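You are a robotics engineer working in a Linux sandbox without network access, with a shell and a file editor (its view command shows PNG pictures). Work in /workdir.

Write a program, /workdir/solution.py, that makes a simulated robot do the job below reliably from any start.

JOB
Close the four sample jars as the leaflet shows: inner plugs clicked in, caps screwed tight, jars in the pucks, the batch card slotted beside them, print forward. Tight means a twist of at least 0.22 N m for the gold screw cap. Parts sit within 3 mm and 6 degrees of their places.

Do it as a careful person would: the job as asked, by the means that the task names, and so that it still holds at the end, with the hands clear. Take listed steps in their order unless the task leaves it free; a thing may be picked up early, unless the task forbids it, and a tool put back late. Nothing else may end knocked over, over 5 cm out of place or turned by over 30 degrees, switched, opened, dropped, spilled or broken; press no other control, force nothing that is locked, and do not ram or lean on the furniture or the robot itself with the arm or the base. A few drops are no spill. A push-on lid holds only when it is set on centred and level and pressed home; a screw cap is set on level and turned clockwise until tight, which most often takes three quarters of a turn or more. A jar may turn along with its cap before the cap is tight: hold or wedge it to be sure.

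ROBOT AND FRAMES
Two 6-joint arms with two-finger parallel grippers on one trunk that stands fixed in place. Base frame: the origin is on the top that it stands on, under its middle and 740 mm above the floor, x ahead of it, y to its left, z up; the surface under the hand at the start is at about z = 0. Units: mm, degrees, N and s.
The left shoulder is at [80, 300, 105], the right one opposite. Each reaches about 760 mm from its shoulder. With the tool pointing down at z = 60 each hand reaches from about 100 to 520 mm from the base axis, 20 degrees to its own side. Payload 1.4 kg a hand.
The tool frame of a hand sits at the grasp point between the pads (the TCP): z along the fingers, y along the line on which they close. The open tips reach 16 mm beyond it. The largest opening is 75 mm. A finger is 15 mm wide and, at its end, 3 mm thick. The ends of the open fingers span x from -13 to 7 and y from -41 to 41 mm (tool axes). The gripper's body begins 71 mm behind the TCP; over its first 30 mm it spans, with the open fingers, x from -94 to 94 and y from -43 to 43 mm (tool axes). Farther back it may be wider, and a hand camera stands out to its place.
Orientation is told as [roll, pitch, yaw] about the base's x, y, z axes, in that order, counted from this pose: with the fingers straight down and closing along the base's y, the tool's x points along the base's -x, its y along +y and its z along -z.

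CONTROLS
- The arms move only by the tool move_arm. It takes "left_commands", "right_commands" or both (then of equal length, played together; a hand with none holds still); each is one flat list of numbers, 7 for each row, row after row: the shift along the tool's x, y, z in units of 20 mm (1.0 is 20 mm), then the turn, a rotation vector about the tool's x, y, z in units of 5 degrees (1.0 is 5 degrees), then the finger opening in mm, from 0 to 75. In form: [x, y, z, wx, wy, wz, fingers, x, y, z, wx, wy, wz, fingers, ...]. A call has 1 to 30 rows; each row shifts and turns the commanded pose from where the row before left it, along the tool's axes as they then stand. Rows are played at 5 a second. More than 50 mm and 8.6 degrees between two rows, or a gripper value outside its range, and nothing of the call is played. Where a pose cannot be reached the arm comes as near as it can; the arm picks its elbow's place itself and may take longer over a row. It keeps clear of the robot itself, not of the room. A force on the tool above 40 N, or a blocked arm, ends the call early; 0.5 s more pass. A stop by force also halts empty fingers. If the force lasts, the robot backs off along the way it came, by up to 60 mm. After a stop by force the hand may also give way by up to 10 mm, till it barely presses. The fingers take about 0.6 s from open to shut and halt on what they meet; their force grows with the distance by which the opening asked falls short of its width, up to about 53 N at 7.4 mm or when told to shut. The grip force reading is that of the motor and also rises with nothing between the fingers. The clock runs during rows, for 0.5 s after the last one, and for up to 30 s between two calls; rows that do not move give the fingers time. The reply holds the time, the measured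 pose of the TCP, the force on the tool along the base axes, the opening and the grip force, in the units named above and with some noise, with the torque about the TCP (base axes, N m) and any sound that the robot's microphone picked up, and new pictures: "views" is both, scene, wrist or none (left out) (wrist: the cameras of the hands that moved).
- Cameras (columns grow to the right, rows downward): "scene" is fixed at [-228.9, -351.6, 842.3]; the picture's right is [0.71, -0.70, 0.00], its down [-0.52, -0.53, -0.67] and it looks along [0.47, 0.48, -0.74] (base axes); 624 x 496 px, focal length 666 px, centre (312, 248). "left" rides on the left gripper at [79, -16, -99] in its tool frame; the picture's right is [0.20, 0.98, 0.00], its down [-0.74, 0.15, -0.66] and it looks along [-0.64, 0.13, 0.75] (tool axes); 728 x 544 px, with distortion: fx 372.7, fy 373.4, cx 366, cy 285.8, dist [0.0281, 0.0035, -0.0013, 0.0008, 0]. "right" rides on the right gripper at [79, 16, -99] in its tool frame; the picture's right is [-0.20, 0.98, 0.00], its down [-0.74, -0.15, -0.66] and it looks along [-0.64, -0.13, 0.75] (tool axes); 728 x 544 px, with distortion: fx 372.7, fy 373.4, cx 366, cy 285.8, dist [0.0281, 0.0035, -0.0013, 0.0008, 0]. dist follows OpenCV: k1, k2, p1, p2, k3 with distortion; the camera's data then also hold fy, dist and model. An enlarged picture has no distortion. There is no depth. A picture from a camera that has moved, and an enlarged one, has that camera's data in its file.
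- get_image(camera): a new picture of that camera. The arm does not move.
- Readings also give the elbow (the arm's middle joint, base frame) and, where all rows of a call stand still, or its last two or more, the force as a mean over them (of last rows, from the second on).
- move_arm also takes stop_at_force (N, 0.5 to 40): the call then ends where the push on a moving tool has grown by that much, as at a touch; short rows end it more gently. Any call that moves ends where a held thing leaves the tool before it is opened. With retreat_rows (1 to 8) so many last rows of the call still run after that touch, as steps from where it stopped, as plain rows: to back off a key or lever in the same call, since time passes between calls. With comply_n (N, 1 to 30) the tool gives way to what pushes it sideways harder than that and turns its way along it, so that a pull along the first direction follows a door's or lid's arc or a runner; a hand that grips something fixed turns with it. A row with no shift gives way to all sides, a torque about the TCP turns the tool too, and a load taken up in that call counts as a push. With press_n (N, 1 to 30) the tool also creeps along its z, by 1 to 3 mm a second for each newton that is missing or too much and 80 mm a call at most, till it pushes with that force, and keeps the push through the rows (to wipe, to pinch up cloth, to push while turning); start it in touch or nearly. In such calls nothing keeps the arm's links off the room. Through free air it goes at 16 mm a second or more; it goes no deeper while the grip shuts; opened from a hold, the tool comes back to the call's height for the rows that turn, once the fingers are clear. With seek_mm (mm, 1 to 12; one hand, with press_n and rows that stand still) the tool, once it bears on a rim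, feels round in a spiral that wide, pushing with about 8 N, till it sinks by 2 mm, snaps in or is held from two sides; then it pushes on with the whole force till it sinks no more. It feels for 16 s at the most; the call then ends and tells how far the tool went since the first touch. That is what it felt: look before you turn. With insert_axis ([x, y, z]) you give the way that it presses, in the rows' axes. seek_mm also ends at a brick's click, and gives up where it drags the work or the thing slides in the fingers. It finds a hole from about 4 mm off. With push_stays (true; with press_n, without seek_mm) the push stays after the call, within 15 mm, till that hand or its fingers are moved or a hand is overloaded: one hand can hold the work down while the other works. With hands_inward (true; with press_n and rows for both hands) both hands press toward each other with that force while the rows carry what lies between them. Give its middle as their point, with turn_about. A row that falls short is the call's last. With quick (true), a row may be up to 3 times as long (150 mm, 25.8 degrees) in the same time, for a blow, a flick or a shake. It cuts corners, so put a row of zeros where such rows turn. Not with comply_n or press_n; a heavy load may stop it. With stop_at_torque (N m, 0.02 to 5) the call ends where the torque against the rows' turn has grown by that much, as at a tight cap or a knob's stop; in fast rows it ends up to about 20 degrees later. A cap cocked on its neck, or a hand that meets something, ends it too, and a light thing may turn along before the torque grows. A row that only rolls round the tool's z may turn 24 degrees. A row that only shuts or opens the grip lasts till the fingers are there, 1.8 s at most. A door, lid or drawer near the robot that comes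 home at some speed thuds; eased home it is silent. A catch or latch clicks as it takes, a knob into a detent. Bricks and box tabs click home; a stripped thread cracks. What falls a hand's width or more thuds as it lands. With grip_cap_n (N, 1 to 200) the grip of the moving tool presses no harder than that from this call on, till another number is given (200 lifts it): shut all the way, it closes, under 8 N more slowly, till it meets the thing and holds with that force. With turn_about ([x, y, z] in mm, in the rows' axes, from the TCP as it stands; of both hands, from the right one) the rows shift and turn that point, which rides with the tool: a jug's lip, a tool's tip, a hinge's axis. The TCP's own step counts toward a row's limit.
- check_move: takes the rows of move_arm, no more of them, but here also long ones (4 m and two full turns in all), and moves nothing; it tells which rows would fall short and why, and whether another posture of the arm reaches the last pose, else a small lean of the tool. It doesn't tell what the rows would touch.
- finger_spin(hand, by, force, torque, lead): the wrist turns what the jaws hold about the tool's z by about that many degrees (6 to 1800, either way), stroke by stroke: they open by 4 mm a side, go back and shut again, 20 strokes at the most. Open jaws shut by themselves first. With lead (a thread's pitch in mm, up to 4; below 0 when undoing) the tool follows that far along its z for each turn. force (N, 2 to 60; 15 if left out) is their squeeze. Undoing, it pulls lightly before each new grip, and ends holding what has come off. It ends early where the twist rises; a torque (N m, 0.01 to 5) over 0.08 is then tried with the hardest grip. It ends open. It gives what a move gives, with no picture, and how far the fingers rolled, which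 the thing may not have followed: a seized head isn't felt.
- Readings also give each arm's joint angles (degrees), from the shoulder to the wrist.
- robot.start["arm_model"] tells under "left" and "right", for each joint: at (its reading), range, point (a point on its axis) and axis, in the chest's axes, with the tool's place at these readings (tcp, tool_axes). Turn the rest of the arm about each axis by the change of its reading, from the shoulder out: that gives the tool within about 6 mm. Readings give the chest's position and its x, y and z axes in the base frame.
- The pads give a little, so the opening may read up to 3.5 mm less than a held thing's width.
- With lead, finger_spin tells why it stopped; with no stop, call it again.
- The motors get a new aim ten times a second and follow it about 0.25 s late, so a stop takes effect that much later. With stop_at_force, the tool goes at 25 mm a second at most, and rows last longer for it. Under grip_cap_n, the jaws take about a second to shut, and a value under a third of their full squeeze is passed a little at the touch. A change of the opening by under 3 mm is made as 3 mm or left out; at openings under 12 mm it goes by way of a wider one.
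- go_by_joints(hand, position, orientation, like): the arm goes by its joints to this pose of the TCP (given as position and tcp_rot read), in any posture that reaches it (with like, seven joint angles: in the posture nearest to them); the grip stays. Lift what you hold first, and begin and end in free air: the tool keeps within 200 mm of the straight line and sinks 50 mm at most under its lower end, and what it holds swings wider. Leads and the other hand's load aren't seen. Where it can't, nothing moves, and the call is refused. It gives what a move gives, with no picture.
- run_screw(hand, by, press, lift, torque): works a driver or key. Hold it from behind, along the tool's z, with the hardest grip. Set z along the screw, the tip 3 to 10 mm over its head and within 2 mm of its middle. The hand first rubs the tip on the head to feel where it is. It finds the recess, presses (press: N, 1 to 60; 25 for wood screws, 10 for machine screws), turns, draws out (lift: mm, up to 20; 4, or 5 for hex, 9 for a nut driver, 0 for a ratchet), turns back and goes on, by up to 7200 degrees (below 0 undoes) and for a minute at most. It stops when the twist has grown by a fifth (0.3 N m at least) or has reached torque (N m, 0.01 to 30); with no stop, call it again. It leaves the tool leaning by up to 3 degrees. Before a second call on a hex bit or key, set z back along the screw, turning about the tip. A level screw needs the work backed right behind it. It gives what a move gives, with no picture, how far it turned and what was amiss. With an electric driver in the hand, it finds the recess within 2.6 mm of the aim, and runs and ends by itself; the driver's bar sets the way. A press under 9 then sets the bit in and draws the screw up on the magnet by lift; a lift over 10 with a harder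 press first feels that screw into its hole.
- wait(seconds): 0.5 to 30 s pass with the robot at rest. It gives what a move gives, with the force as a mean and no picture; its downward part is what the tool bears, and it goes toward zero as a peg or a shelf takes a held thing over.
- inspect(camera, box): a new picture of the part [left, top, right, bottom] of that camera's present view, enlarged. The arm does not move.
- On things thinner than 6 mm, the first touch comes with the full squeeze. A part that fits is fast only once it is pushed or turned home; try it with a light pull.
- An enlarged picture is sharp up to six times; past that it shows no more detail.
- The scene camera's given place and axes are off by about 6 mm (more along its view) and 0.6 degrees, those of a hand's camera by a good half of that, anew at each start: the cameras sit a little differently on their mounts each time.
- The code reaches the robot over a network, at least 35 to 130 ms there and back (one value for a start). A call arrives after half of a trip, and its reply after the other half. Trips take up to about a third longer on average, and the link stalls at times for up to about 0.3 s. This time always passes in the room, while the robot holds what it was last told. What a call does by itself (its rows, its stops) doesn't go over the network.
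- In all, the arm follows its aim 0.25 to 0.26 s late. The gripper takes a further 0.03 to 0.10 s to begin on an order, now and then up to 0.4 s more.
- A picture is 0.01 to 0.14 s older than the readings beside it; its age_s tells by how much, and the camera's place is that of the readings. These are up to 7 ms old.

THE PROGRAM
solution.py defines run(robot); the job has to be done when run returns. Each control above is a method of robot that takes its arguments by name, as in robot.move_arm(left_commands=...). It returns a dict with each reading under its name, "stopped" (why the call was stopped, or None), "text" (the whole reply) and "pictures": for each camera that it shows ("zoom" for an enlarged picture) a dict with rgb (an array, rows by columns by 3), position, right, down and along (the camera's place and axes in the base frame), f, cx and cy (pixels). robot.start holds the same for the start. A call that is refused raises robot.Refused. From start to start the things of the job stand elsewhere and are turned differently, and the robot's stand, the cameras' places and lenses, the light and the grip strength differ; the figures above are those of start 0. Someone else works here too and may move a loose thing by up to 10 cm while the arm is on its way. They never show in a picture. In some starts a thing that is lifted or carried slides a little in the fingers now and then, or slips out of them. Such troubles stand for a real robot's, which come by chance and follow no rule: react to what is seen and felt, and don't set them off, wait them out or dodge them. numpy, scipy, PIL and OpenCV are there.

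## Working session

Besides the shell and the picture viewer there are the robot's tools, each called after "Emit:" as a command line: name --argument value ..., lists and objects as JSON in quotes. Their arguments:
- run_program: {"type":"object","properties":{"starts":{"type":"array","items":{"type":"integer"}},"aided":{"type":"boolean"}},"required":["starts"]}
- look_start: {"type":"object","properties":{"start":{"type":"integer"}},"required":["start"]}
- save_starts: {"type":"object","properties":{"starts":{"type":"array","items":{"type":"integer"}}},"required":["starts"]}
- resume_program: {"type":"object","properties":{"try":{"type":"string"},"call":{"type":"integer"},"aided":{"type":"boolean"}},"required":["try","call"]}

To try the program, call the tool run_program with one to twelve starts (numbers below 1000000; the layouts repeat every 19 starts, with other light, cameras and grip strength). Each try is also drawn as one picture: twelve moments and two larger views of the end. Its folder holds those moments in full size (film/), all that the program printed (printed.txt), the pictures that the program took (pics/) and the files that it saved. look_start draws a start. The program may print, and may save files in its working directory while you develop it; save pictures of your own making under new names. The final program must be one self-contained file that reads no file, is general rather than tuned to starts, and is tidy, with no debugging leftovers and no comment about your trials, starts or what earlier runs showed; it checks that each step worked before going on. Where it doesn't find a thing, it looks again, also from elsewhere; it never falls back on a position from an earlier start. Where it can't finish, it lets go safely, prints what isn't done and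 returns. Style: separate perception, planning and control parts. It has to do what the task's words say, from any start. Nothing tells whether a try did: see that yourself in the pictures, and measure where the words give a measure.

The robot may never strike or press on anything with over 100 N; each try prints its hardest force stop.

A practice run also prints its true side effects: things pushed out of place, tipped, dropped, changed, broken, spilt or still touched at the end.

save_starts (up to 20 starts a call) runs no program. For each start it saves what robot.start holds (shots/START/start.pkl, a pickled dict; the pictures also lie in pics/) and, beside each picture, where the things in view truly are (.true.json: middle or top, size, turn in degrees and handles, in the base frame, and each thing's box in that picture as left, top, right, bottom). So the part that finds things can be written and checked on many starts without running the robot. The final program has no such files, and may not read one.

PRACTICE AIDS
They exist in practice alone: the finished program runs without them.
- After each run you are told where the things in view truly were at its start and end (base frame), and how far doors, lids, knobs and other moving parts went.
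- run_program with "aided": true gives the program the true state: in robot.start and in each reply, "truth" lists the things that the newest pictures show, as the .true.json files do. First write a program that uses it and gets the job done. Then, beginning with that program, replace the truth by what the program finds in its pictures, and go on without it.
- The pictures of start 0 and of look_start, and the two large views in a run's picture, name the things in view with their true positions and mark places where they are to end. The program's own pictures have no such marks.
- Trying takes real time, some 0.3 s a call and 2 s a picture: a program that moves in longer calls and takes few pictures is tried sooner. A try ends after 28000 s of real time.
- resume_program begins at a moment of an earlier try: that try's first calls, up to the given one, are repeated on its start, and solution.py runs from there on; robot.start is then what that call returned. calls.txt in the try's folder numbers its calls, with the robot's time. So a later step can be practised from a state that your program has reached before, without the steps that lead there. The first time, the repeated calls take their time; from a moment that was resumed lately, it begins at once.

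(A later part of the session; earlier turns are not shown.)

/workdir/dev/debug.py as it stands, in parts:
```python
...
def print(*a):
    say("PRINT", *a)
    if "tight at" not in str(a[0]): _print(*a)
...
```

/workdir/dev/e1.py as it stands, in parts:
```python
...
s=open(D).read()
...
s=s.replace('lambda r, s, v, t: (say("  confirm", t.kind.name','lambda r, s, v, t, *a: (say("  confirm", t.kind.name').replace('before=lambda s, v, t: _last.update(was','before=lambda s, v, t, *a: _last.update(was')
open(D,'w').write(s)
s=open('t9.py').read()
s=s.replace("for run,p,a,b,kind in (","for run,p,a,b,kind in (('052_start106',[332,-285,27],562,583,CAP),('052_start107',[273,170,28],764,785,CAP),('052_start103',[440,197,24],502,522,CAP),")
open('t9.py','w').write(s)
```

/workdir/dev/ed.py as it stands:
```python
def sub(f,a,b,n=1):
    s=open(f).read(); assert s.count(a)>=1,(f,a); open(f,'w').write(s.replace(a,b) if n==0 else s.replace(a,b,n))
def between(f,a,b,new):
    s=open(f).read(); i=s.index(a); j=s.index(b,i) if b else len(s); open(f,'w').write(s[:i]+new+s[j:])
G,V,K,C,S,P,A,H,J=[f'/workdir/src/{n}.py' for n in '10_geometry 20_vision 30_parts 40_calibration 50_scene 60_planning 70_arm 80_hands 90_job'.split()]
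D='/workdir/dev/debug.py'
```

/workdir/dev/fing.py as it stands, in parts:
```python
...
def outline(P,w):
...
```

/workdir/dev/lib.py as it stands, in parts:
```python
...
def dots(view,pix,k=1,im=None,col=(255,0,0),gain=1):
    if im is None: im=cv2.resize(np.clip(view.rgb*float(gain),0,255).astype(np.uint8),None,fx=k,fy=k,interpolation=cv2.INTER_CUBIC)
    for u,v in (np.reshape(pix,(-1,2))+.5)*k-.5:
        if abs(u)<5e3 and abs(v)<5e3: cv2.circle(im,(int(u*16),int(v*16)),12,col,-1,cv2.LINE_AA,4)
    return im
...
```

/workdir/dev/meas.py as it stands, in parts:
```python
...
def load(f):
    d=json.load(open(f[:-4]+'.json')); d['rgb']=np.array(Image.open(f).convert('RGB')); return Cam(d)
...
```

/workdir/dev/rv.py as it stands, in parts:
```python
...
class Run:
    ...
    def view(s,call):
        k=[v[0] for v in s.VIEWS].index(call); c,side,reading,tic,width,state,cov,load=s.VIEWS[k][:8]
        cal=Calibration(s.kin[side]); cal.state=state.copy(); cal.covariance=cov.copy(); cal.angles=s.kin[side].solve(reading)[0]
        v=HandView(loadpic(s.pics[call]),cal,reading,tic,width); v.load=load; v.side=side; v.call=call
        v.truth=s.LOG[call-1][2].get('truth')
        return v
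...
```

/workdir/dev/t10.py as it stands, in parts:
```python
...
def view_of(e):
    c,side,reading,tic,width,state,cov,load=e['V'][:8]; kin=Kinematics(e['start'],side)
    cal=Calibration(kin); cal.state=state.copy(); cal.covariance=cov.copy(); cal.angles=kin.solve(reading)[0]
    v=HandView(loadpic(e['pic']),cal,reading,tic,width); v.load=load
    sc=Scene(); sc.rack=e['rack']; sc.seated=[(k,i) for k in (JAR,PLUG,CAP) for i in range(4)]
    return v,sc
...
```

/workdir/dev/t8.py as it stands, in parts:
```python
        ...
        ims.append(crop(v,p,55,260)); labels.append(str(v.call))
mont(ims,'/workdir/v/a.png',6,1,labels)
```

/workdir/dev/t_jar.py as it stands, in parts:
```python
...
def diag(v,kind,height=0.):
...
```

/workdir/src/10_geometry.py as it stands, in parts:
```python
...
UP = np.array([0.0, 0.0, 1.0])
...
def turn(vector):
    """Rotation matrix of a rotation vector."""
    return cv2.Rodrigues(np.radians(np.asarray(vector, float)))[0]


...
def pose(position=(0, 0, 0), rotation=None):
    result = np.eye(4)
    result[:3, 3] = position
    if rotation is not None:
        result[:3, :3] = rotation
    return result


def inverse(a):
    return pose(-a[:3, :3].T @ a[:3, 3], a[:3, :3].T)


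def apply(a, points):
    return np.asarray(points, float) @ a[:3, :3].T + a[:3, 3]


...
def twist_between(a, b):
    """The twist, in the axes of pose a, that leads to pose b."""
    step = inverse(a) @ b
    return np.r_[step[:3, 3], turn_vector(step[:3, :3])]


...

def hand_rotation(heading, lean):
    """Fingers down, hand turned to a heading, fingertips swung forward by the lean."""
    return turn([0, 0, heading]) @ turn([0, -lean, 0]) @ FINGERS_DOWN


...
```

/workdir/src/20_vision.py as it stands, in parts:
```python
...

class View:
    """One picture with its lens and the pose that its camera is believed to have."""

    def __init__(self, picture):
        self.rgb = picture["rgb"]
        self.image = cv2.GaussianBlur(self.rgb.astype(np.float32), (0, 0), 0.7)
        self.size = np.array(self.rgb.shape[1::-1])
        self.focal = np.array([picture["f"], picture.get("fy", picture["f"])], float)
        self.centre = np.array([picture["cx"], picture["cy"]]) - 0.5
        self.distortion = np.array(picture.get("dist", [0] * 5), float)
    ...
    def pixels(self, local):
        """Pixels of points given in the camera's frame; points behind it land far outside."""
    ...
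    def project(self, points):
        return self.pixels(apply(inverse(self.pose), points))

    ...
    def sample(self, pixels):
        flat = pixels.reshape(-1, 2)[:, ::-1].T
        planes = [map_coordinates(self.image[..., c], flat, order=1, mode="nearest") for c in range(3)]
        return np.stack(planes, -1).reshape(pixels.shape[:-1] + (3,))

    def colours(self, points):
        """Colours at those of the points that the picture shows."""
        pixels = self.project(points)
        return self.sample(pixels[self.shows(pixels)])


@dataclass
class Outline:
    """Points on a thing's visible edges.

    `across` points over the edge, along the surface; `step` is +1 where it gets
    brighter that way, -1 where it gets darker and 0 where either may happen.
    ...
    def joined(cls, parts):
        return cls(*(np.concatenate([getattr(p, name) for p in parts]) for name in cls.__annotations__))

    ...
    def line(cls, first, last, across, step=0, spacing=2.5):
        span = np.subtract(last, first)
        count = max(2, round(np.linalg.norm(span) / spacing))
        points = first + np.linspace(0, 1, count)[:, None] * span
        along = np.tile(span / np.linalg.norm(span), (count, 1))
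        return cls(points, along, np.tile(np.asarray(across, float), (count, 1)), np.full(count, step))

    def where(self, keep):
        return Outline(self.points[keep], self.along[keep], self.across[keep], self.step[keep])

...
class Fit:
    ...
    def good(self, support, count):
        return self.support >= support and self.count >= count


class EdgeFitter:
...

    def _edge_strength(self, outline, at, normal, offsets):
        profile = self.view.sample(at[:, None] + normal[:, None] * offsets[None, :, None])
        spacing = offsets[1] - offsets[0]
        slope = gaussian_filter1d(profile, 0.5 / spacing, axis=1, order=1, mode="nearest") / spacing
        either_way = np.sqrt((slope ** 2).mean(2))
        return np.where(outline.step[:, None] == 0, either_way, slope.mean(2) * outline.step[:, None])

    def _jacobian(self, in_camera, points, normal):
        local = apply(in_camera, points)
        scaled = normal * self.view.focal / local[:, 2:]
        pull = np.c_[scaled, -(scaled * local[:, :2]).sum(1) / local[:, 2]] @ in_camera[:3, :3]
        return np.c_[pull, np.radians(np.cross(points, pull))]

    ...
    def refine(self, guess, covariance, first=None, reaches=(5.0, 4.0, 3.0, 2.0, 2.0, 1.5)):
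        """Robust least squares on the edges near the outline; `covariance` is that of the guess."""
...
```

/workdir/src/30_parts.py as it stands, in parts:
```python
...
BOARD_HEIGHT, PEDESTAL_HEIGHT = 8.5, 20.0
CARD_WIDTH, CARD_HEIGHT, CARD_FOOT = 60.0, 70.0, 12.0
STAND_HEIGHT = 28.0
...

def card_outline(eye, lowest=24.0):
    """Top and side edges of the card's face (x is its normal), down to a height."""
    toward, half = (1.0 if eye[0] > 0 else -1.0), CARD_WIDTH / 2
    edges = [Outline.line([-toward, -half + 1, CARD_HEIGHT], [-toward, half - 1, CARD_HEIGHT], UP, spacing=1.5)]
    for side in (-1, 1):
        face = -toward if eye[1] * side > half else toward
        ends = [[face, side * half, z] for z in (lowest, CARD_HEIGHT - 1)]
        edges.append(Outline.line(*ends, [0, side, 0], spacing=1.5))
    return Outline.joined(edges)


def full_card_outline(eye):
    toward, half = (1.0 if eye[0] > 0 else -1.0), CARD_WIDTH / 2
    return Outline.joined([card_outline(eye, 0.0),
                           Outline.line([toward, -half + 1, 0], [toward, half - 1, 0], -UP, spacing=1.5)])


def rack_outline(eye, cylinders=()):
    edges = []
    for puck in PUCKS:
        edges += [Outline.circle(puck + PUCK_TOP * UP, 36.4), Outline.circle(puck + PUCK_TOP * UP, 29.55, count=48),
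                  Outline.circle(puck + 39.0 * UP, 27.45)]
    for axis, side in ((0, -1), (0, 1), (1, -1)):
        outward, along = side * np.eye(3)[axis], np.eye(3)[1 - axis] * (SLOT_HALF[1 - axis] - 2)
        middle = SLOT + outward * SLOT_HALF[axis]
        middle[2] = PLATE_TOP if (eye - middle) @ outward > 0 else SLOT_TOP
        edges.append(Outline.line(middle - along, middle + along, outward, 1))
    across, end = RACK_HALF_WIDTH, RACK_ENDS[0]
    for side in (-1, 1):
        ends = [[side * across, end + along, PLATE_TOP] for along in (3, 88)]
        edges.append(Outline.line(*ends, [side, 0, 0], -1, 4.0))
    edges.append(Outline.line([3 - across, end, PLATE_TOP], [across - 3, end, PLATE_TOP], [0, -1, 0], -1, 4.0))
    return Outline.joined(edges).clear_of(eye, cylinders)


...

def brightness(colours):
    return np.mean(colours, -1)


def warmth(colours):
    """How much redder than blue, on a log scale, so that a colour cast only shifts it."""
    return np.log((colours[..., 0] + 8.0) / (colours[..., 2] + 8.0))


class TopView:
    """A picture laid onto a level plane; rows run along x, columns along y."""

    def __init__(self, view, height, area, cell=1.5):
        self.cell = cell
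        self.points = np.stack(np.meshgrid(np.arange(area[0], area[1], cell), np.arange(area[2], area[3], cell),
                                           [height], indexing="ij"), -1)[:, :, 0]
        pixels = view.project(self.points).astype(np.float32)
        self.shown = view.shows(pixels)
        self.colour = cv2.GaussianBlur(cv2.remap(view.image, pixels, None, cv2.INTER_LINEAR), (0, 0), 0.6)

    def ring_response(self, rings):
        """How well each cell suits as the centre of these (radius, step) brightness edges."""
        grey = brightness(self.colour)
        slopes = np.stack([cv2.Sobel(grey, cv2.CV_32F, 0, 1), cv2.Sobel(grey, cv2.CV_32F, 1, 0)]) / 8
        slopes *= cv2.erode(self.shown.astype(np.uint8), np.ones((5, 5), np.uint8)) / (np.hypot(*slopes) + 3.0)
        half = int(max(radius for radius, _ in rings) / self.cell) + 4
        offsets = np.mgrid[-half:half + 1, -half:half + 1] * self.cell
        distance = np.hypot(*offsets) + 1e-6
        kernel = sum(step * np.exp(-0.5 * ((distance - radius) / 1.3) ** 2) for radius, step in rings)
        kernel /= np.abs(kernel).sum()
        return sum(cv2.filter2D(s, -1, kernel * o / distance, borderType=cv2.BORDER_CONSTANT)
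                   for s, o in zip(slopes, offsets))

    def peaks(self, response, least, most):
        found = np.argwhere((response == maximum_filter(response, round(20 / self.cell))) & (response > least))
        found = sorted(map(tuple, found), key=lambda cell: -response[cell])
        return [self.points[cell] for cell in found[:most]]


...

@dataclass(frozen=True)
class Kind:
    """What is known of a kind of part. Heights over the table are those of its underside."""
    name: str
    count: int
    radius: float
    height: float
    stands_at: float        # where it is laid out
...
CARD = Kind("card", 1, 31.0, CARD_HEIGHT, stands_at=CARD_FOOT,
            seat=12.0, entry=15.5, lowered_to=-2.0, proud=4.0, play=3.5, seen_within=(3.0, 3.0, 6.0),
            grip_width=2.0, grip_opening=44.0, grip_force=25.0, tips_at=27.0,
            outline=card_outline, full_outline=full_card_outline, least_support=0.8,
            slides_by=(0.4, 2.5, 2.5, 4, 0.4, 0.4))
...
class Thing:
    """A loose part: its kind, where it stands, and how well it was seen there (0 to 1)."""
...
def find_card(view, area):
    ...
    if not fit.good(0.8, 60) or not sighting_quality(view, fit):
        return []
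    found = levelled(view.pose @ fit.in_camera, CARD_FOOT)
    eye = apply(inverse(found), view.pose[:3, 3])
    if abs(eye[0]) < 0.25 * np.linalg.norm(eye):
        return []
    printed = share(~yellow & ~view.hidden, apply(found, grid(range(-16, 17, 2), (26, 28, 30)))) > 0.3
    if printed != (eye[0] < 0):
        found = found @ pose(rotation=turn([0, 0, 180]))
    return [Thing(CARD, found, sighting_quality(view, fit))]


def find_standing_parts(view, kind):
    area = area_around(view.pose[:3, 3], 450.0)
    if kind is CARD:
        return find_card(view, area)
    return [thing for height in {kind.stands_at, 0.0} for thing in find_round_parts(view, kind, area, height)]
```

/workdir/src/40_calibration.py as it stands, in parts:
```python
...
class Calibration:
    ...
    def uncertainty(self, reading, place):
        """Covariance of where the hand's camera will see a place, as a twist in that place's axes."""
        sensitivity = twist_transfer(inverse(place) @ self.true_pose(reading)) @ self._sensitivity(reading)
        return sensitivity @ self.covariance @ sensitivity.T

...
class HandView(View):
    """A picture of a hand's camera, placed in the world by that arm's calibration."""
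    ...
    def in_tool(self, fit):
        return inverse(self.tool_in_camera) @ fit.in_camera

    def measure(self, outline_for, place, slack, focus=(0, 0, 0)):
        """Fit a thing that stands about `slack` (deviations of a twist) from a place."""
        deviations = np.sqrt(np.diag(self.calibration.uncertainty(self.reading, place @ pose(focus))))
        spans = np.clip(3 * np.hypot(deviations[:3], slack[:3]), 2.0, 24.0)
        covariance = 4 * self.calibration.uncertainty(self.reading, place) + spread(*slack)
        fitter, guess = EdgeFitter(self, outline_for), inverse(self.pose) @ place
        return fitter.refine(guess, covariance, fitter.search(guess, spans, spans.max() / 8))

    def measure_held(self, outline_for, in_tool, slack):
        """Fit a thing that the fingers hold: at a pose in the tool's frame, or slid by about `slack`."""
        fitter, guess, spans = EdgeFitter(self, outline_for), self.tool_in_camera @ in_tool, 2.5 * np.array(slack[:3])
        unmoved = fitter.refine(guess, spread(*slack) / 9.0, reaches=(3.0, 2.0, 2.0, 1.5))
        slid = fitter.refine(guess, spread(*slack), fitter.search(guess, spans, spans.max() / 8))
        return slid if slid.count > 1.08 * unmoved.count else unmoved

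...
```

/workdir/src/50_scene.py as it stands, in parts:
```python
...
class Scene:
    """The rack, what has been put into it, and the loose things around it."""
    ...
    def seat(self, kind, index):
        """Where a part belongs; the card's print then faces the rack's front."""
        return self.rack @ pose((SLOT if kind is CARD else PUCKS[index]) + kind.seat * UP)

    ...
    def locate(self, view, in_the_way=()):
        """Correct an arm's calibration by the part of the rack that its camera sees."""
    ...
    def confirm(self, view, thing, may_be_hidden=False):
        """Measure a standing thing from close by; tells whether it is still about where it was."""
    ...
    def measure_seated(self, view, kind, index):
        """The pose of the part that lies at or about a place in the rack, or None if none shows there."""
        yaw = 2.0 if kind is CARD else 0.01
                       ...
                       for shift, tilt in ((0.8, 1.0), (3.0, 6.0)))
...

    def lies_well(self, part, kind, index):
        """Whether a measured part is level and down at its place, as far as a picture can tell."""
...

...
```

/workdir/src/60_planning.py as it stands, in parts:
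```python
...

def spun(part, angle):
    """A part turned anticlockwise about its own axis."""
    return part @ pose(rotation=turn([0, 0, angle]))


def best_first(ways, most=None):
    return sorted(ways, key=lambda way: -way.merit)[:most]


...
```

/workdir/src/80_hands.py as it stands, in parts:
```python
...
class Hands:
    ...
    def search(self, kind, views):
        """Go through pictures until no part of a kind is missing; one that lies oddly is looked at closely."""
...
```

```bash
cd /workdir/dev; cat > /tmp/e3.py <<'EOF'
import sys; sys.path.insert(0,'/workdir/dev')
from ed import *
between(K,'def brightness(colours):','class TopView:','')
sub(V,'class View:\n','''def brightness(colours):
    return np.mean(colours, -1)


def warmth(colours):
    """How much redder than blue, on a log scale, so that a colour cast only shifts it."""
    return np.log((colours[..., 0] + 8.0) / (colours[..., 2] + 8.0))


class View:
''')
sub(V,'''@dataclass
class Outline:
    """Points on a thing's visible edges.

    `across` points over the edge, along the surface; `step` is +1 where it gets
    brighter that way, -1 where it gets darker and 0 where either may happen.
    """''','''COOLER = 2


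@dataclass
class Outline:
    """Points on a thing's visible edges.

    `across` points over the edge, along the surface; `step` is +1 where it gets brighter that way, -1 where it
    gets darker, 0 where either may happen, and COOLER where a warm colour ends.
    """''')
between(V,'    def _edge_strength(self','    def _jacobian','''    def _edge_strength(self, outline, at, normal, offsets):
        def profile(further=0.0):
            return self.view.sample(at[:, None] + normal[:, None] * (offsets + further)[None, :, None])
        spacing, step = offsets[1] - offsets[0], outline.step[:, None]
        slope = gaussian_filter1d(profile(), 0.5 / spacing, axis=1, order=1, mode="nearest") / spacing
        strength = np.where(np.abs(step) == 1, slope.mean(2) * step, np.sqrt((slope ** 2).mean(2)))
        if (step == COOLER).any():
            cooling = warmth(profile(-2.0)) - warmth(profile(2.0))
            strength *= np.where(step == COOLER, np.clip((cooling - 0.1) / 0.2, 0.0, 1.0), 1.0)
        return strength

''')
between(K,'def card_outline(eye','def rack_outline','''def card_outline(eye, lowest=24.0):
    """The silhouette of the yellow card (x is its normal), down to a height.

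    Seen edge-on, its place along its width shows mostly in its corners, so the short edges get many points.
    """
    middle, half = (lowest + CARD_HEIGHT) / 2 * UP, np.array([CARD_THICKNESS, CARD_WIDTH, CARD_HEIGHT - lowest]) / 2
    normals, edges = np.r_[np.eye(3), -np.eye(3)], []
    shows = normals @ (eye - middle) > np.abs(normals) @ half
    for shown, hidden in itertools.product(normals[shows], normals[~shows]):
        along, on_edge = np.abs(np.cross(shown, hidden)), middle + (shown + hidden) * half
        if along.any() and (on_edge[2] > lowest or lowest == 0.0):
            inset, spacing = (0.5, 0.1) if along[0] else (1.0, 1.5)
            if not along[0] or np.linalg.norm(np.cross(along, eye - on_edge)) > 0.005 * ((eye - on_edge) ** 2).sum():
                reach = along * (half - inset)
                edges.append(Outline.line(on_edge - reach, on_edge + reach, hidden, COOLER, spacing))
    return Outline.joined(edges)


def full_card_outline(eye):
    return card_outline(eye, 0.0)


''')
sub(K,'CARD_WIDTH, CARD_HEIGHT, CARD_FOOT = 60.0, 70.0, 12.0','CARD_WIDTH, CARD_HEIGHT, CARD_THICKNESS, CARD_FOOT = 60.0, 70.0, 2.0, 12.0')
EOF
python3 /tmp/e3.py; (python3 t10.py stand > /tmp/s0.txt &  python3 t10.py held seat > /tmp/h0.txt; wait); cat /tmp/s0.txt /tmp/h0.txt
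```

```text
054_start204 604 1 0.95/102 [0.6 1.2 0. ] | 1 0.94/101 [ 0.4 -1.   0. ] | 1 0.96/103 [0.8 3.  0. ]
054_start208 604 1 1.00/99 [-0.  -0.6  0. ] | 1 1.00/98 [-0.3 -3.4  0. ] | 1 1.00/100 [0.2 2.1 0. ]
054_start208 606 1 1.00/107 [-0.   0.4  0. ] | 1 1.00/107 [-0.6 -4.1  0. ] | 1 0.99/106 [0.5 4.6 0. ]
== stand 0 n 24 ok 24 support [0.94 0.97 1.  ] mean [-0.29 -0.11  0.  ] std [0.88 0.64 0.  ] bad 0
== stand -7 n 24 ok 24 support [0.94 0.97 1.  ] mean [-0.42 -0.95  0.  ] std [0.85 1.   0.  ] bad 2
== stand 7 n 24 ok 24 support [0.96 0.97 1.  ] mean [-0.17  0.64  0.  ] std [0.9 1.3 0. ] bad 2
054_start204 609 1 0.97/87 [ 0.3  1.  -1.1] | 1 0.96/85 [ 0.1 -1.1  0.4] | 1 0.97/88 [ 0.6  3.  -2.6]
054_start208 615 1 0.92/79 [ 0.6  1.5 -0.6] | 1 0.92/79 [ 0.3 -1.1  0.3] | 1 0.91/80 [ 1.   3.9 -1.5]
054_start210 688 1 0.97/86 [ 0.5  5.  -2.6] | 1 0.98/86 [ 0.3  3.1 -1.2] | 1 0.99/88 [ 0.6  6.1 -3.5]
== held 0 n 12 ok 12 support [0.92 0.95 0.97] mean [-0.01  0.62 -0.76] std [0.5  1.48 0.69] bad 1
== held -5 n 12 ok 12 support [0.92 0.94 0.96] mean [-0.18 -0.39  0.02] std [0.47 1.18 1.24] bad 1
== held 5 n 12 ok 12 support [0.91 0.95 0.97] mean [ 0.14  1.63 -1.42] std [0.53 1.82 1.64] bad 3
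== seat 0 n 11 ok 11 support [0.98 0.99 1.  ] mean [ 0.71  0.38 -0.94] std [0.24 0.3  0.19] bad 0
```

```bash
cd /workdir/dev; cat > t11.py <<'EOF'
# card fits on all logged runs (no truth): support and shift from the guess; and find_card on the survey views
from t10 import *
O=pickle.load(open('cards.pkl','rb'))
if sys.argv[1]=='fits':
  for tag in ('stand','held','seat'):
    E=[]
    for e in O:
        if e['tag']!=tag: continue
        v,sc=view_of(e); m=HandView.measure; last=[]
        if tag=='held':
            fit=v.measure_held(CARD.full_outline,v.load[1],CARD.slides_by); ok=fit.good(.5,25); d=twist_between(v.load[1],v.in_tool(fit))
        else:
            sc.locate(v); v.measure=lambda *a,**k:(last.append(m(v,*a,**k)),last[-1])[1]
            if tag=='stand':
                th=Thing(CARD,e['card'].copy(),1); sc.things=[th]; ok=sc.confirm(v,th); d=twist_between(e['card'],th.pose); fit=last[-1]
            else:
                p=sc.measure_seated(v,CARD,0); ok=p is not None and sc.lies_well(p,CARD,0); fit=last[0]; d=twist_between(sc.seat(CARD,0),p) if p is not None else np.zeros(6)
        E.append([ok,fit.support,fit.count,*d])
        if not ok or fit.support<.85 or np.abs(d[:3]).max()>3: print(tag,e['run'],e['call'],ok,f'{fit.support:.2f}/{fit.count}',d.round(1))
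    E=np.array(E,float); print('==',tag,len(E),E[:,0].sum(),np.percentile(E[:,1],[0,10,50]),E[:,3:].mean(0),E[:,3:].std(0))
else:
  for n in sorted({e['run'] for e in O}):
    R=Run(n); SN=pickle.load(open(R.dir+'log.pkl','rb'))[3]; c0=min(SN); s=SN[c0][1]; card=[p for k,p,q in s['things'] if k=='card']
    res=[]
    for V in R.VIEWS:
        if V[0]<=c0 and card:
            v=R.view(V[0])
            if not v.shows(v.project(apply(card[0],[0,0,50])),border=10) or np.linalg.norm(v.pose[:3,3]-card[0][:3,3])>560: continue
            sc=Scene(); sc.rack=s['rack']; sc.locate(v)
            res+=[twist_between(card[0],t.pose)[[0,1,5]].round(1) for t in find_standing_parts(v,CARD)]
    print(n,'no card' if not card else 'MISSED' if not res else '',*res)
EOF
(python3 t11.py fits > /tmp/s0.txt 2>&1 &  python3 t11.py survey > /tmp/h0.txt 2>&1; wait); cat /tmp/s0.txt /tmp/h0.txt
```

```text
stand 039_start59 640 True 0.72/77 [-5.2  1.5  0.   0.   0.  -0. ]
stand 049_start123 612 False 0.66/67 [0. 0. 0. 0. 0. 0.]
stand 049_start123 622 True 0.72/70 [10.3 -3.1  0.   0.   0.  -4.8]
stand 049_start123 624 False 0.64/69 [0. 0. 0. 0. 0. 0.]
stand 054_start211 651 True 1.00/107 [-3.3  0.3  0.   0.   0.  -0.3]
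stand 054_start211 653 True 1.00/107 [-3.1  1.3  0.   0.   0.  -0.4]
== stand 96 94.0 [0.64 0.94 1.  ] [-0.38 -0.72  0.    0.    0.   -0.15] [1.69 0.99 0.   0.   0.   1.49]
held 039_start49 637 True 0.97/88 [-0.2 -4.8 -2.7  0.8  0.   0.2]
held 039_start59 649 True 1.00/77 [ 0.4  0.2  3.5  0.7 -0.5  0.3]
held 049_start123 633 True 0.68/68 [-0.1 -0.2  0.2  0.3  0.  -0.2]
held 049_start196 588 True 0.74/68 [-0.  -0.3  0.   0.2  0.1 -0.1]
held 054_start210 688 True 0.97/86 [ 0.3 -5.3 -3.6  1.   0.   0.5]
held 054_start210 690 True 0.99/87 [-0.  -9.2  0.2  5.9 -0.9  1.3]
held 054_start210 707 True 0.95/83 [ 0.2 -8.7 -0.6  3.4 -0.7  1.4]
held 054_start210 709 True 0.98/85 [ 0.  -9.   0.1  5.2 -0.9  1.4]
== held 99 99.0 [0.68 0.94 0.97] [-0.1  -0.2  -0.24  0.2   0.01  0.12] [0.19 1.82 0.82 0.99 0.19 0.27]
== seat 46 46.0 [0.93 0.98 0.99] [-0.01  0.33 -0.68 -0.24  0.86 -0.24] [0.42 0.54 0.38 0.25 0.58 0.3 ]
039_start39  [0.5 0.1 0. ] [-0.1  0.  -0. ]
039_start43  [ 0.   0.  -0.1]
039_start46  [-1.   0.   2.6] [-1.8  0.4  2.7] [-0.1 -0.  -0. ]
039_start48  [ 0.3 -0.1 -0.1]
039_start49  [-0.7 -2.   0.5] [-0. -0. -0.]
039_start50  [-0.  -0.  -0.1]
039_start51  [ 0. -0.  0.]
039_start52  [ 0.1  0.1 -0.1]
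039_start54  [-3.6  7.6 -4.5] [ 2.4  5.9 -0.4] [3.2 2.5 0.8] [-0.1 -0.  -0. ]
039_start56  [0. 0. 0.]
039_start59  [-3.3  0.9  7.3] [-4.2  0.9  7.1] [-0.1  0.  -0.1]
039_start66  [ 0.4  0.  -1.2]
043_start53  [-0.1  0.1  0.1]
043_start55  [ 0.1  0.1 -0. ]
043_start57  [ 0. -0.  0.]
043_start58  [-0.2  0.1 -0. ]
043_start60  [ 0.  0. -0.]
043_start61  [-4.   1.1  3.5] [-0.1  0.  -0.1]
043_start62  [-0.2  0.   0. ]
043_start63  [ 0.1 -0.2  0. ] [ 0. -0. -0.] [ 0.5 -0.6 -0.3]
043_start64  [-0.1  0.1 -0. ] [ 0.5 -0.3  0. ]
043_start67  [-0.   0.1 -0. ]
043_start68  [-0.4 -1.8  0.8] [0. 0. 0.]
049_start121  [-0. -0. -0.] [-0.5 -0.1 -0.4]
049_start123  [ 0.  -0.  -0.1]
049_start131  [0. 0. 0.]
049_start134  [0.7 0.1 0.2] [-0.   0.  -0.1]
049_start136  [-0.2  0.   0.2] [ 0.1 -0.  -0. ]
049_start141  [ 0.3  0.2 -0.1] [0. 0. 0.]
049_start149  [-1.5 -0.4  0.7] [ 0.1 -0.   0. ]
049_start151  [ 0.  0. -0.]
049_start161  [-0.1  0.1 -0.1]
049_start177  [0.1 0.1 0. ] [-0. -0. -0.] [ 0.3 -0.5 -0.5]
049_start196  [-0.3  0.5  0.1] [-0.  0. -0.] [ 0.3 -0.5 -0.5]
049_start65  [-1.9 -0.2  3. ] [-2.7 -0.1  3.3] [0.  0.  0.1]
054_start200  [ 0.  -0.1  0. ]
054_start201  [ 0.7 -1.   0.6] [ 0. -0. -0.]
054_start202  [-0. -0. -0.]
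054_start203  [-0.  0. -0.]
054_start204  [ 0.4 -0.4 -0.2] [-0.  0.  0.]
054_start205  [ 0.  0. -0.]
054_start206  [-1.7 -1.5  0.6] [-2.2 -0.7  3. ] [-1.2 -0.7  1. ] [-0.  0.  0.]
054_start207  [ 0.1  0.  -0. ]
054_start208  [0. 0. 0.]
054_start209  [ 0. -0. -0.]
054_start210  [-0.2  0.4  0.4] [-0.  0.  0.]
054_start211  [ 0.1 -0.7  2. ] [-3.7  1.3  2.9] [-0.  0.  0.]
```

```bash
cd /workdir/dev; cat > t12.py <<'EOF'
from t10 import *
O=pickle.load(open('cards.pkl','rb'))
want=[tuple(a.split(':')) for a in sys.argv[1:]]; ims=[]
for r,c in want:
    e=[e for e in O if e['run'].endswith('start'+r) and e['call']==int(c)][0]; v,sc=view_of(e)
    if e['tag']=='held': fit=v.measure_held(CARD.full_outline,v.load[1],CARD.slides_by); of=CARD.full_outline
    else: sc.locate(v); fit=v.measure(CARD.outline,e['card'],(3,3,.3,.2,1.5,4)); of=CARD.outline
    o=of(inverse(fit.in_camera)[:3,3]); pix=v.pixels(apply(fit.in_camera,o.points)); pix=pix[v.shows(pix)]
    c=(pix.min(0)+pix.max(0))/2; k=2.4
    im=dots(v,pix,k); raw=cv2.resize(v.rgb,None,fx=k,fy=k,interpolation=cv2.INTER_CUBIC)
    cut=lambda i:cv2.getRectSubPix(i,(260,640),tuple(map(float,c*k)))
    ims.append(np.hstack([cut(raw),cut(im)]))
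while len(ims)%3: ims.append(ims[0]*0)
Image.fromarray(np.vstack([np.hstack(ims[i:i+3]) for i in range(0,len(ims),3)])).save('/workdir/v/a.png')
EOF
python3 t12.py 123:612 123:622 123:633 59:640 196:588 49:637
```

```text
(no output)
```

View /workdir/v/a.png

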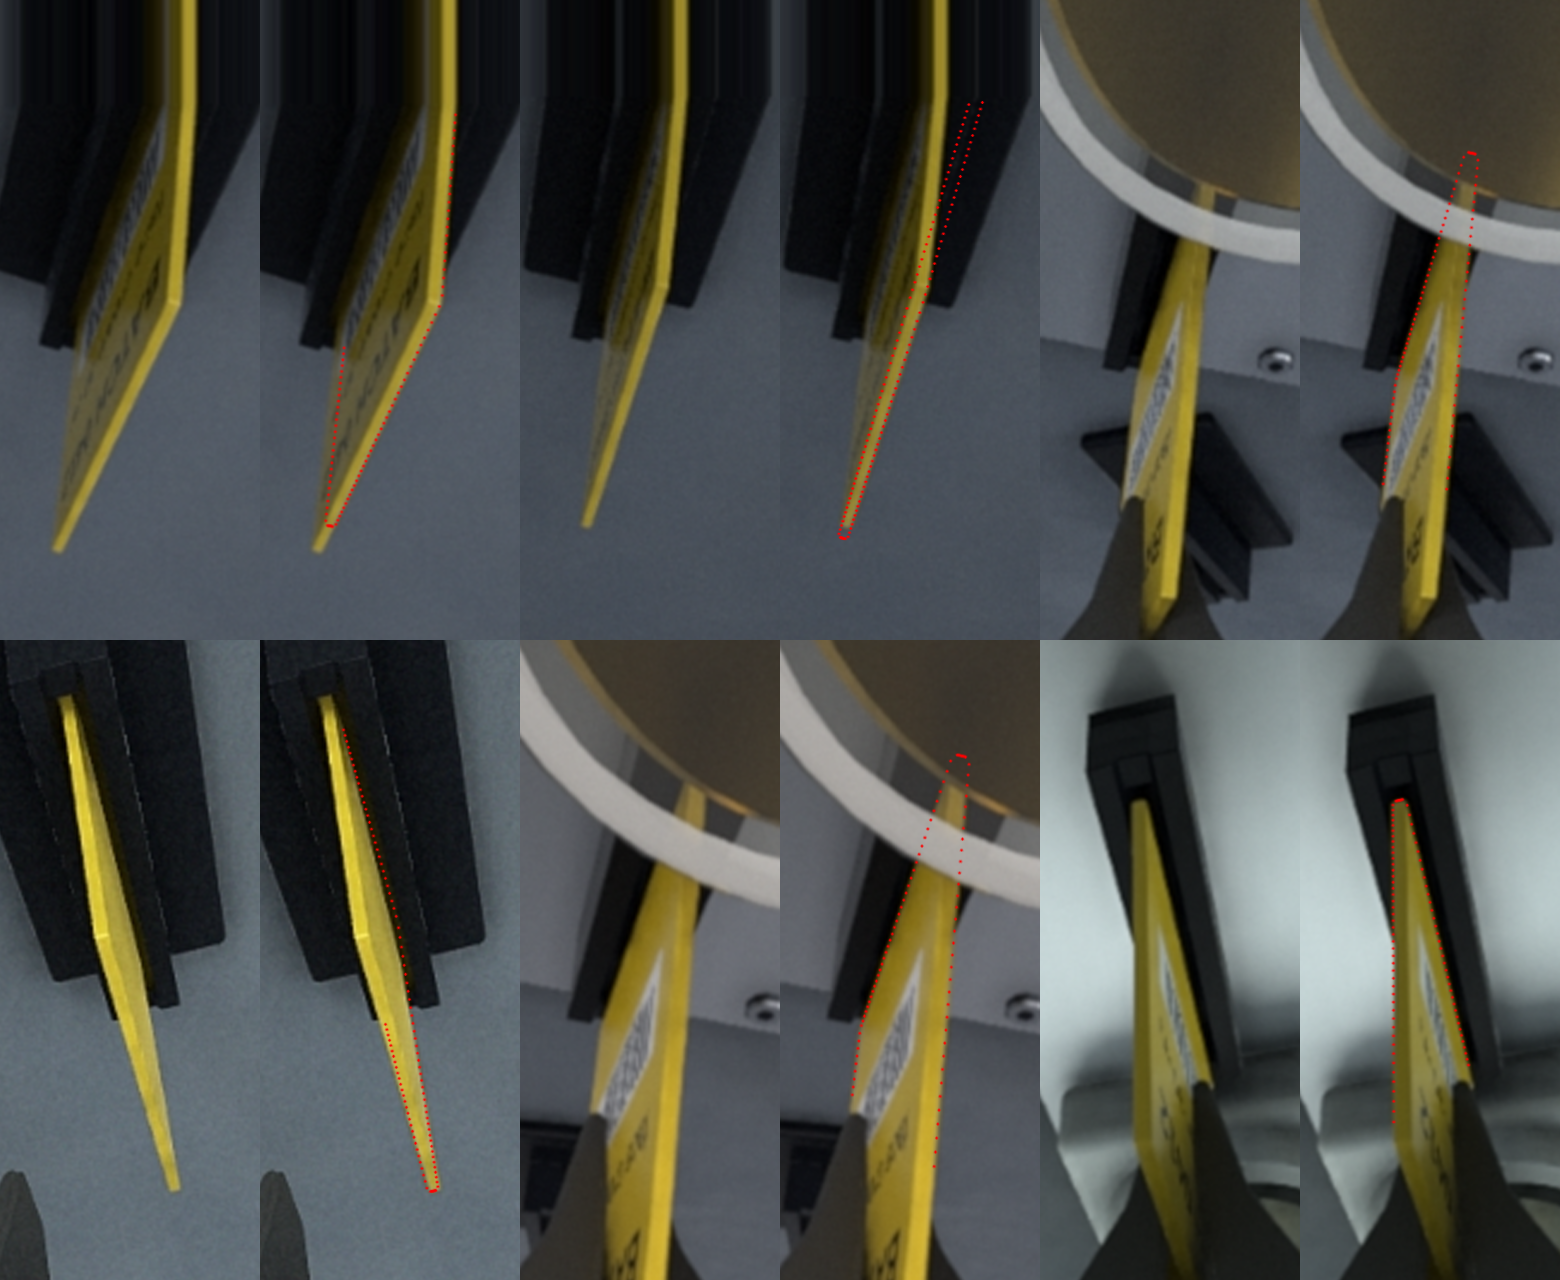

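```bash
cd /workdir/dev; cat > /tmp/e4.py <<'EOF'
import sys; sys.path.insert(0,'/workdir/dev')
from ed import *
sub(C,'''        return fitter.refine(guess, covariance, fitter.search(guess, spans, spans.max() / 8))
''','''        yaws = slack[5] * np.array([0.0, -1.3, 1.3] if slack[5] > 1.0 else [0.0])
        firsts = [fitter.search(spun(guess, yaw), spans, spans.max() / 8) for yaw in yaws] + [guess]
        return max((fitter.refine(guess, covariance, first) for first in firsts), key=lambda fit: fit.count)
''')
between(P,'def spun(part, angle):','def best_first','')
sub(G,'def hand_rotation(','''def spun(a, angle):
    """Pose a, turned anticlockwise about its own z."""
    return a @ pose(rotation=turn([0, 0, angle]))


def hand_rotation(''')
sub(K,'found = found @ pose(rotation=turn([0, 0, 180]))','found = spun(found, 180.0)')
EOF
python3 /tmp/e4.py; (python3 t11.py fits > /tmp/s0.txt 2>&1 &  python3 t10.py stand > /tmp/h0.txt 2>&1; wait); cat /tmp/s0.txt /tmp/h0.txt
```

```text
stand 049_start123 612 False 0.91/96 [0. 0. 0. 0. 0. 0.]
stand 054_start211 651 True 1.00/107 [-3.3  0.3  0.   0.   0.  -0.3]
stand 054_start211 653 True 1.00/107 [-3.1  1.3  0.   0.   0.  -0.4]
== stand 96 95.0 [0.91 0.95 1.  ] [-0.45 -0.68  0.    0.    0.   -0.16] [1.21 0.95 0.   0.   0.   1.64]
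held 039_start49 637 True 0.97/88 [-0.2 -4.8 -2.7  0.8  0.   0.2]
held 039_start59 649 True 1.00/77 [ 0.4  0.2  3.5  0.7 -0.5  0.3]
held 049_start123 633 True 0.68/68 [-0.1 -0.2  0.2  0.3  0.  -0.2]
held 049_start196 588 True 0.74/68 [-0.  -0.3  0.   0.2  0.1 -0.1]
held 054_start210 688 True 0.97/86 [ 0.3 -5.3 -3.6  1.   0.   0.5]
held 054_start210 690 True 0.99/87 [-0.  -9.2  0.2  5.9 -0.9  1.3]
held 054_start210 707 True 0.95/83 [ 0.2 -8.7 -0.6  3.4 -0.7  1.4]
held 054_start210 709 True 0.98/85 [ 0.  -9.   0.1  5.2 -0.9  1.4]
== held 99 99.0 [0.68 0.94 0.97] [-0.1  -0.2  -0.24  0.2   0.01  0.12] [0.19 1.82 0.82 0.99 0.19 0.27]
== seat 46 46.0 [0.93 0.98 1.  ] [-0.01  0.33 -0.69 -0.24  0.87 -0.23] [0.42 0.54 0.38 0.25 0.58 0.3 ]
054_start204 604 1 0.95/102 [0.6 1.2 0. ] | 1 0.94/101 [ 0.4 -1.   0. ] | 1 0.96/103 [0.8 3.  0. ]
054_start208 604 1 1.00/99 [-0.  -0.6  0. ] | 1 1.00/98 [-0.3 -3.4  0. ] | 1 1.00/100 [0.2 2.1 0. ]
054_start208 606 1 1.00/107 [-0.   0.4  0. ] | 1 1.00/107 [-0.6 -4.1  0. ] | 1 1.00/107 [0.5 4.3 0. ]
== stand 0 n 24 ok 24 support [0.95 0.97 1.  ] mean [-0.29 -0.12  0.  ] std [0.87 0.64 0.  ] bad 0
== stand -7 n 24 ok 24 support [0.94 0.97 1.  ] mean [-0.41 -0.95  0.  ] std [0.85 1.   0.  ] bad 2
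== stand 7 n 24 ok 24 support [0.96 0.97 1.  ] mean [-0.17  0.63  0.  ] std [0.9  1.27 0.  ] bad 2
```

```bash
cd /workdir/dev; cat > t13.py <<'EOF'
from t10 import *
O=pickle.load(open('cards.pkl','rb'))
for e in O:
    if e['run']=='049_start123' and e['tag']=='stand':
        v,sc=view_of(e); sc.locate(v); fit=v.measure(CARD.outline,e['card'],(3,3,.3,.2,1.5,4))
        print(e['call'],v.pose[:3,3],np.sqrt(np.diag(v.calibration.uncertainty(v.reading,e['card']))),twist_between(e['card'],v.pose@fit.in_camera),fit.count, v.calibration.state[:6])
EOF
python3 t13.py; python3 t12.py 123:612 123:622 123:624; grep -n "confirm" /workdir/runs/054_start211/dev.txt | grep cap | cut -c1-200;  grep -B8 -A3 "in the way" /workdir/runs/054_start203/dev.txt | cut -c1-200
```

```text
612 [365.    23.63 182.71] [1.24 1.07 0.97 0.2  0.12 0.17] [-0.25 -7.93 -6.34  1.03  1.06 -4.35] 96 [-0.05 -0.36  0.21  0.82 -0.05 -1.04]
622 [367.75  39.35 194.3 ] [1.39 1.12 0.97 0.2  0.16 0.19] [ 0.17  0.54  0.49 -0.09  0.28 -4.91] 93 [-0.05 -0.36  0.21  0.82 -0.05 -1.04]
624 [366.    40.69 173.15] [1.36 1.05 0.95 0.2  0.16 0.19] [ 0.12  1.1   0.29 -0.02  0.2  -4.96] 102 [-0.05 -0.36  0.21  0.82 -0.05 -1.04]
114:[504 #299]   confirm cap True 0.84/114 R0.88/116 [ 302.3 -205.5    0. ] moved [0.5 0.1 0. ] dz 0.2 T[315, -196]z[0.0, 21.0]t0y-86
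115:[505 #301]   confirm cap True 0.74/101 R0.91/90 [ 302.4 -205.4    0. ] moved [0.1 0.  0. ] dz 0.3 T[315, -196]z[0.0, 21.0]t0y-86
137:[628 #383]   confirm cap True 0.82/111 R0.62/150 [ 121.2 -144.6    0. ] moved [-0.6 -1.3  0. ] dz 1.7 T[132, -141]z[0.0, 21.0]t0y79
138:[630 #385]   confirm cap False 0.46/63 R0.60/116 [ 121.2 -144.6    0. ] moved [0. 0. 0.] dz -1.2 T[132, -141]z[0.0, 21.0]t0y79
144:[640 #390]   confirm cap True 0.90/123 r0.83/24 [ 120.4 -144.1    0. ] moved [-1.1  0.   0. ] dz 0.0 T[132, -141]z[0.0, 21.0]t0y79
145:[642 #392]   confirm cap False 0.41/56 r0.64/9 [ 120.4 -144.1    0. ] moved [0. 0. 0.] dz 1.4 T[132, -141]z[0.0, 21.0]t0y79
156:[668 #410]   confirm cap True 0.85/115 R0.79/156 [ 200.1 -213.     0. ] moved [-1.  0.  0.] dz 1.2 T[214, -207]z[0.0, 21.0]t0y-88
157:[670 #412]   confirm cap True 0.75/102 r0.55/70 [ 199.7 -213.3    0. ] moved [-0.4 -0.3  0. ] dz 0.9 T[214, -207]z[0.0, 21.0]t0y-88
180:[805 #494]   confirm cap True 0.93/127 R0.62/120 [ 121.  -144.5    0. ] moved [-0.9 -0.9  0. ] dz 0.9 T[132, -141]z[0.0, 21.0]t0y79
181:[807 #496]   confirm cap True 0.74/100 r1.00/12 [ 120.3 -144.4    0. ] moved [-0.7  0.   0. ] dz 0.9 T[132, -141]z[0.0, 21.0]t0y79
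203:[924 #577]   confirm cap True 0.88/119 r0.00/0 [ 146.2 -327.     0. ] moved [-2.5 -0.1  0. ] dz 0.9 T[165, -323]z[0.0, 21.0]t0y-157
204:[926 #579]   confirm cap True 0.77/105 r0.00/0 [ 146.3 -327.1    0. ] moved [ 0.  -0.1  0. ] dz 0.9 T[165, -323]z[0.0, 21.0]t0y-157
[649 #474]   seated cap 0.52/71 R0.65/94 [-0.9  0.5  0.2  0.   0.2 -0. ] T[420, 183]z[58.0, 79.0]t0y-95
[649 #474] PRINT cap 2 is tight at 0.30 N m
[649 #474] == the cap of puck 3 real 730
[655 #476] PLAN right cap [ 208.1 -169.6    0. ] -> [417.7  98.8  57.5] merit 9.1 lean 33 grip [-7.4  0.  22.5] heading -30 
[663 #479]   confirm cap True 0.93/126 R0.78/189 [ 207.6 -171.1    0. ] moved [-0.5 -1.5  0. ] dz 1.9 T[222, -180]z[0.0, 21.0]t0y-98
[665 #481]   confirm cap True 0.70/96 R0.68/110 [ 208.  -170.8    0. ] moved [0.5 0.4 0. ] dz 0.7 T[222, -180]z[0.0, 21.0]t0y-98
[672 #489]   grip w 54.9 36.5
[672 #489]   tips at 6.6
[682 #495] PRINT the cap of puck 3: something is in the way of the right hand
[682 #495]   RECOVER
[692 #500]   let go tilt 1 low 0.7 at [ 252.6 -119.2] hand tilt 34 [-1.5, -0.1, 1.0]
[699 #506]  strangers ['[ 252. -121.   10.]t0q0.71S T[264, -128]z[0.0, 21.0]t0y-67', '[ 252. -121.   10.]t0q0.66S T[264, -128]z[0.0, 21.0]t0y-67', '[ 253. -121.   10.]t0q0.66S T[264, -128]z[0.0, 21.0]
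```

View /workdir/v/a.png

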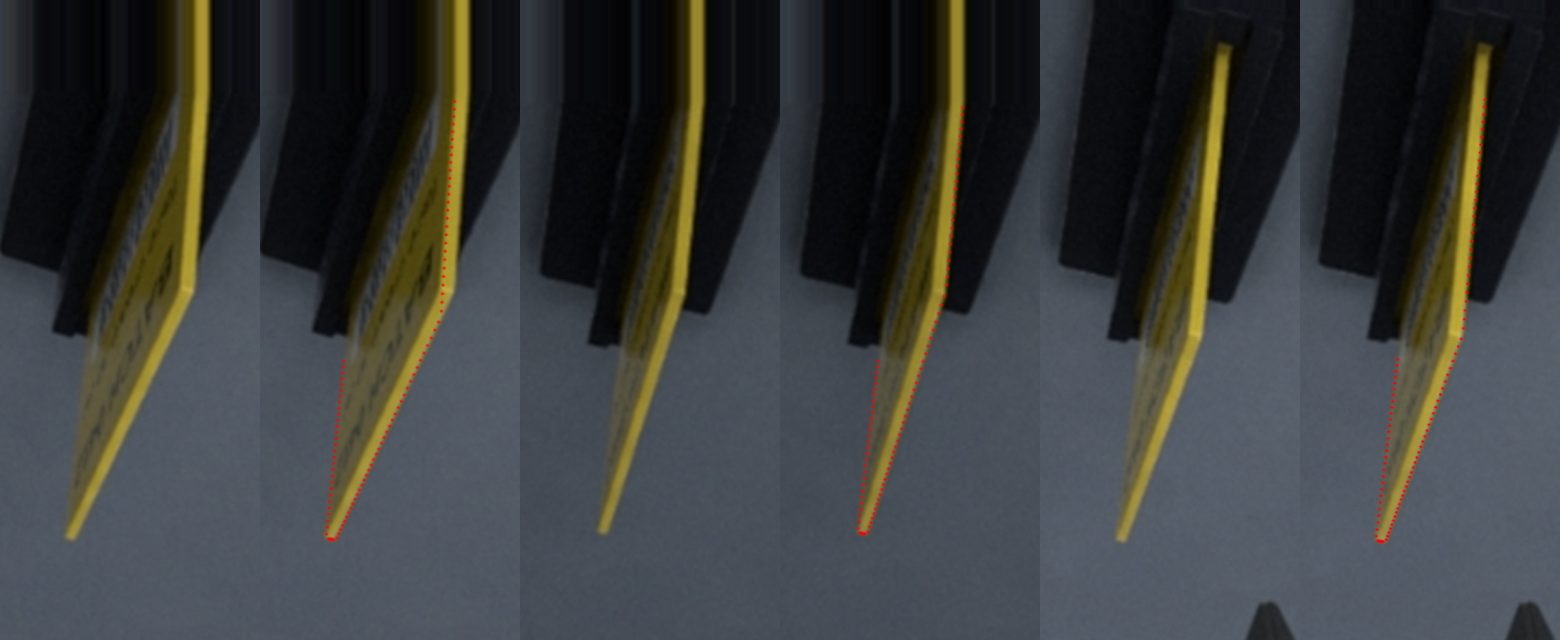

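```bash
cd /workdir/dev; cat > /tmp/e5.py <<'EOF'
import sys; sys.path.insert(0,'/workdir/dev')
from ed import *
sub(V,'''            cooling = warmth(profile(-2.0)) - warmth(profile(2.0))
            strength *= np.where(step == COOLER, np.clip((cooling - 0.1) / 0.2, 0.0, 1.0), 1.0)
''','''            strength *= np.where(step == COOLER, self.view.cooling(profile(-2.0), profile(2.0)), 1.0)
''')
sub(V,'''        return self.sample(pixels[self.shows(pixels)])
''','''        return self.sample(pixels[self.shows(pixels)])

    def cooling(self, first, second):
        """How clearly (0 to 1) a warm colour ends between two of the picture's colours, in hue and in amount."""
        hue = warmth(first) - warmth(second)
        amount = (first - second) / np.median(self.image[::16, ::16], (0, 1)) @ [1.0, 0.0, -1.0]
        return np.clip(np.minimum(hue - 0.1, 2 * amount) / 0.2, 0.0, 1.0)
''')
EOF
python3 /tmp/e5.py; python3 t13.py; (python3 t11.py fits > /tmp/s0.txt 2>&1 &  python3 t10.py stand held > /tmp/h0.txt 2>&1; wait); cat /tmp/s0.txt /tmp/h0.txt
```

```text
612 [365.    23.63 182.71] [1.24 1.07 0.97 0.2  0.12 0.17] [-0.26  0.53 -0.23  0.08  0.21 -4.93] 95 [-0.05 -0.36  0.21  0.82 -0.05 -1.04]
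622 [367.75  39.35 194.3 ] [1.39 1.12 0.97 0.2  0.16 0.19] [ 0.17  0.54  0.49 -0.09  0.28 -4.91] 93 [-0.05 -0.36  0.21  0.82 -0.05 -1.04]
624 [366.    40.69 173.15] [1.36 1.05 0.95 0.2  0.16 0.19] [ 0.12  1.1   0.29 -0.02  0.2  -4.96] 102 [-0.05 -0.36  0.21  0.82 -0.05 -1.04]
stand 054_start211 651 True 1.00/107 [-3.3  0.3  0.   0.   0.  -0.3]
stand 054_start211 653 True 1.00/107 [-3.1  1.3  0.   0.   0.  -0.4]
== stand 96 96.0 [0.92 0.95 1.  ] [-0.45 -0.67  0.    0.    0.   -0.21] [1.21 0.96 0.   0.   0.   1.71]
held 039_start49 637 True 0.97/88 [-0.2 -4.8 -2.7  0.8  0.   0.2]
held 039_start59 649 True 1.00/77 [ 0.4  0.2  3.5  0.7 -0.5  0.3]
held 049_start123 633 True 0.68/68 [-0.1 -0.2  0.2  0.3  0.  -0.2]
held 049_start196 588 True 0.74/68 [-0.  -0.3  0.   0.2  0.1 -0.1]
held 054_start210 688 True 0.97/86 [ 0.3 -5.3 -3.6  1.   0.   0.5]
held 054_start210 690 True 0.99/87 [-0.  -9.2  0.2  5.9 -0.9  1.3]
held 054_start210 707 True 0.95/84 [ 0.3 -8.4 -0.7  3.6 -0.7  1.4]
held 054_start210 709 True 0.98/85 [ 0.  -9.   0.1  5.2 -0.9  1.4]
== held 99 99.0 [0.68 0.94 0.97] [-0.1  -0.2  -0.24  0.2   0.01  0.12] [0.19 1.81 0.82 1.   0.19 0.27]
== seat 46 46.0 [0.93 0.98 1.  ] [-0.    0.33 -0.69 -0.24  0.87 -0.23] [0.42 0.54 0.38 0.25 0.58 0.3 ]
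054_start204 604 1 0.95/102 [0.6 1.2 0. ] | 1 0.94/101 [ 0.4 -1.   0. ] | 1 0.96/103 [0.8 3.  0. ]
054_start208 604 1 1.00/99 [-0.  -0.6  0. ] | 1 1.00/98 [-0.3 -3.4  0. ] | 1 1.00/100 [0.2 2.1 0. ]
054_start208 606 1 1.00/107 [-0.   0.4  0. ] | 1 1.00/107 [-0.6 -4.1  0. ] | 1 1.00/107 [0.5 4.3 0. ]
== stand 0 n 24 ok 24 support [0.95 0.97 1.  ] mean [-0.29 -0.12  0.  ] std [0.87 0.64 0.  ] bad 0
== stand -7 n 24 ok 24 support [0.94 0.97 1.  ] mean [-0.41 -0.95  0.  ] std [0.85 1.   0.  ] bad 2
== stand 7 n 24 ok 24 support [0.96 0.97 1.  ] mean [-0.17  0.63  0.  ] std [0.9  1.27 0.  ] bad 2
054_start204 609 1 0.97/87 [ 0.3  1.  -1.1] | 1 0.96/85 [ 0.1 -1.1  0.4] | 1 0.97/88 [ 0.6  3.  -2.6]
054_start208 615 1 0.88/76 [ 0.6  1.5 -0.6] | 1 0.88/76 [ 0.3 -1.   0.2] | 1 0.85/75 [ 1.   3.9 -1.5]
054_start210 688 1 0.97/86 [ 0.5  5.  -2.6] | 1 0.98/86 [ 0.2  3.2 -1.2] | 1 0.99/88 [ 0.6  6.1 -3.5]
== held 0 n 12 ok 12 support [0.88 0.95 0.97] mean [-0.01  0.62 -0.76] std [0.5  1.47 0.69] bad 1
== held -5 n 12 ok 12 support [0.88 0.94 0.96] mean [-0.18 -0.37 -0.04] std [0.45 1.22 1.26] bad 1
== held 5 n 12 ok 12 support [0.85 0.95 0.97] mean [ 0.14  1.63 -1.42] std [0.54 1.81 1.64] bad 3
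```

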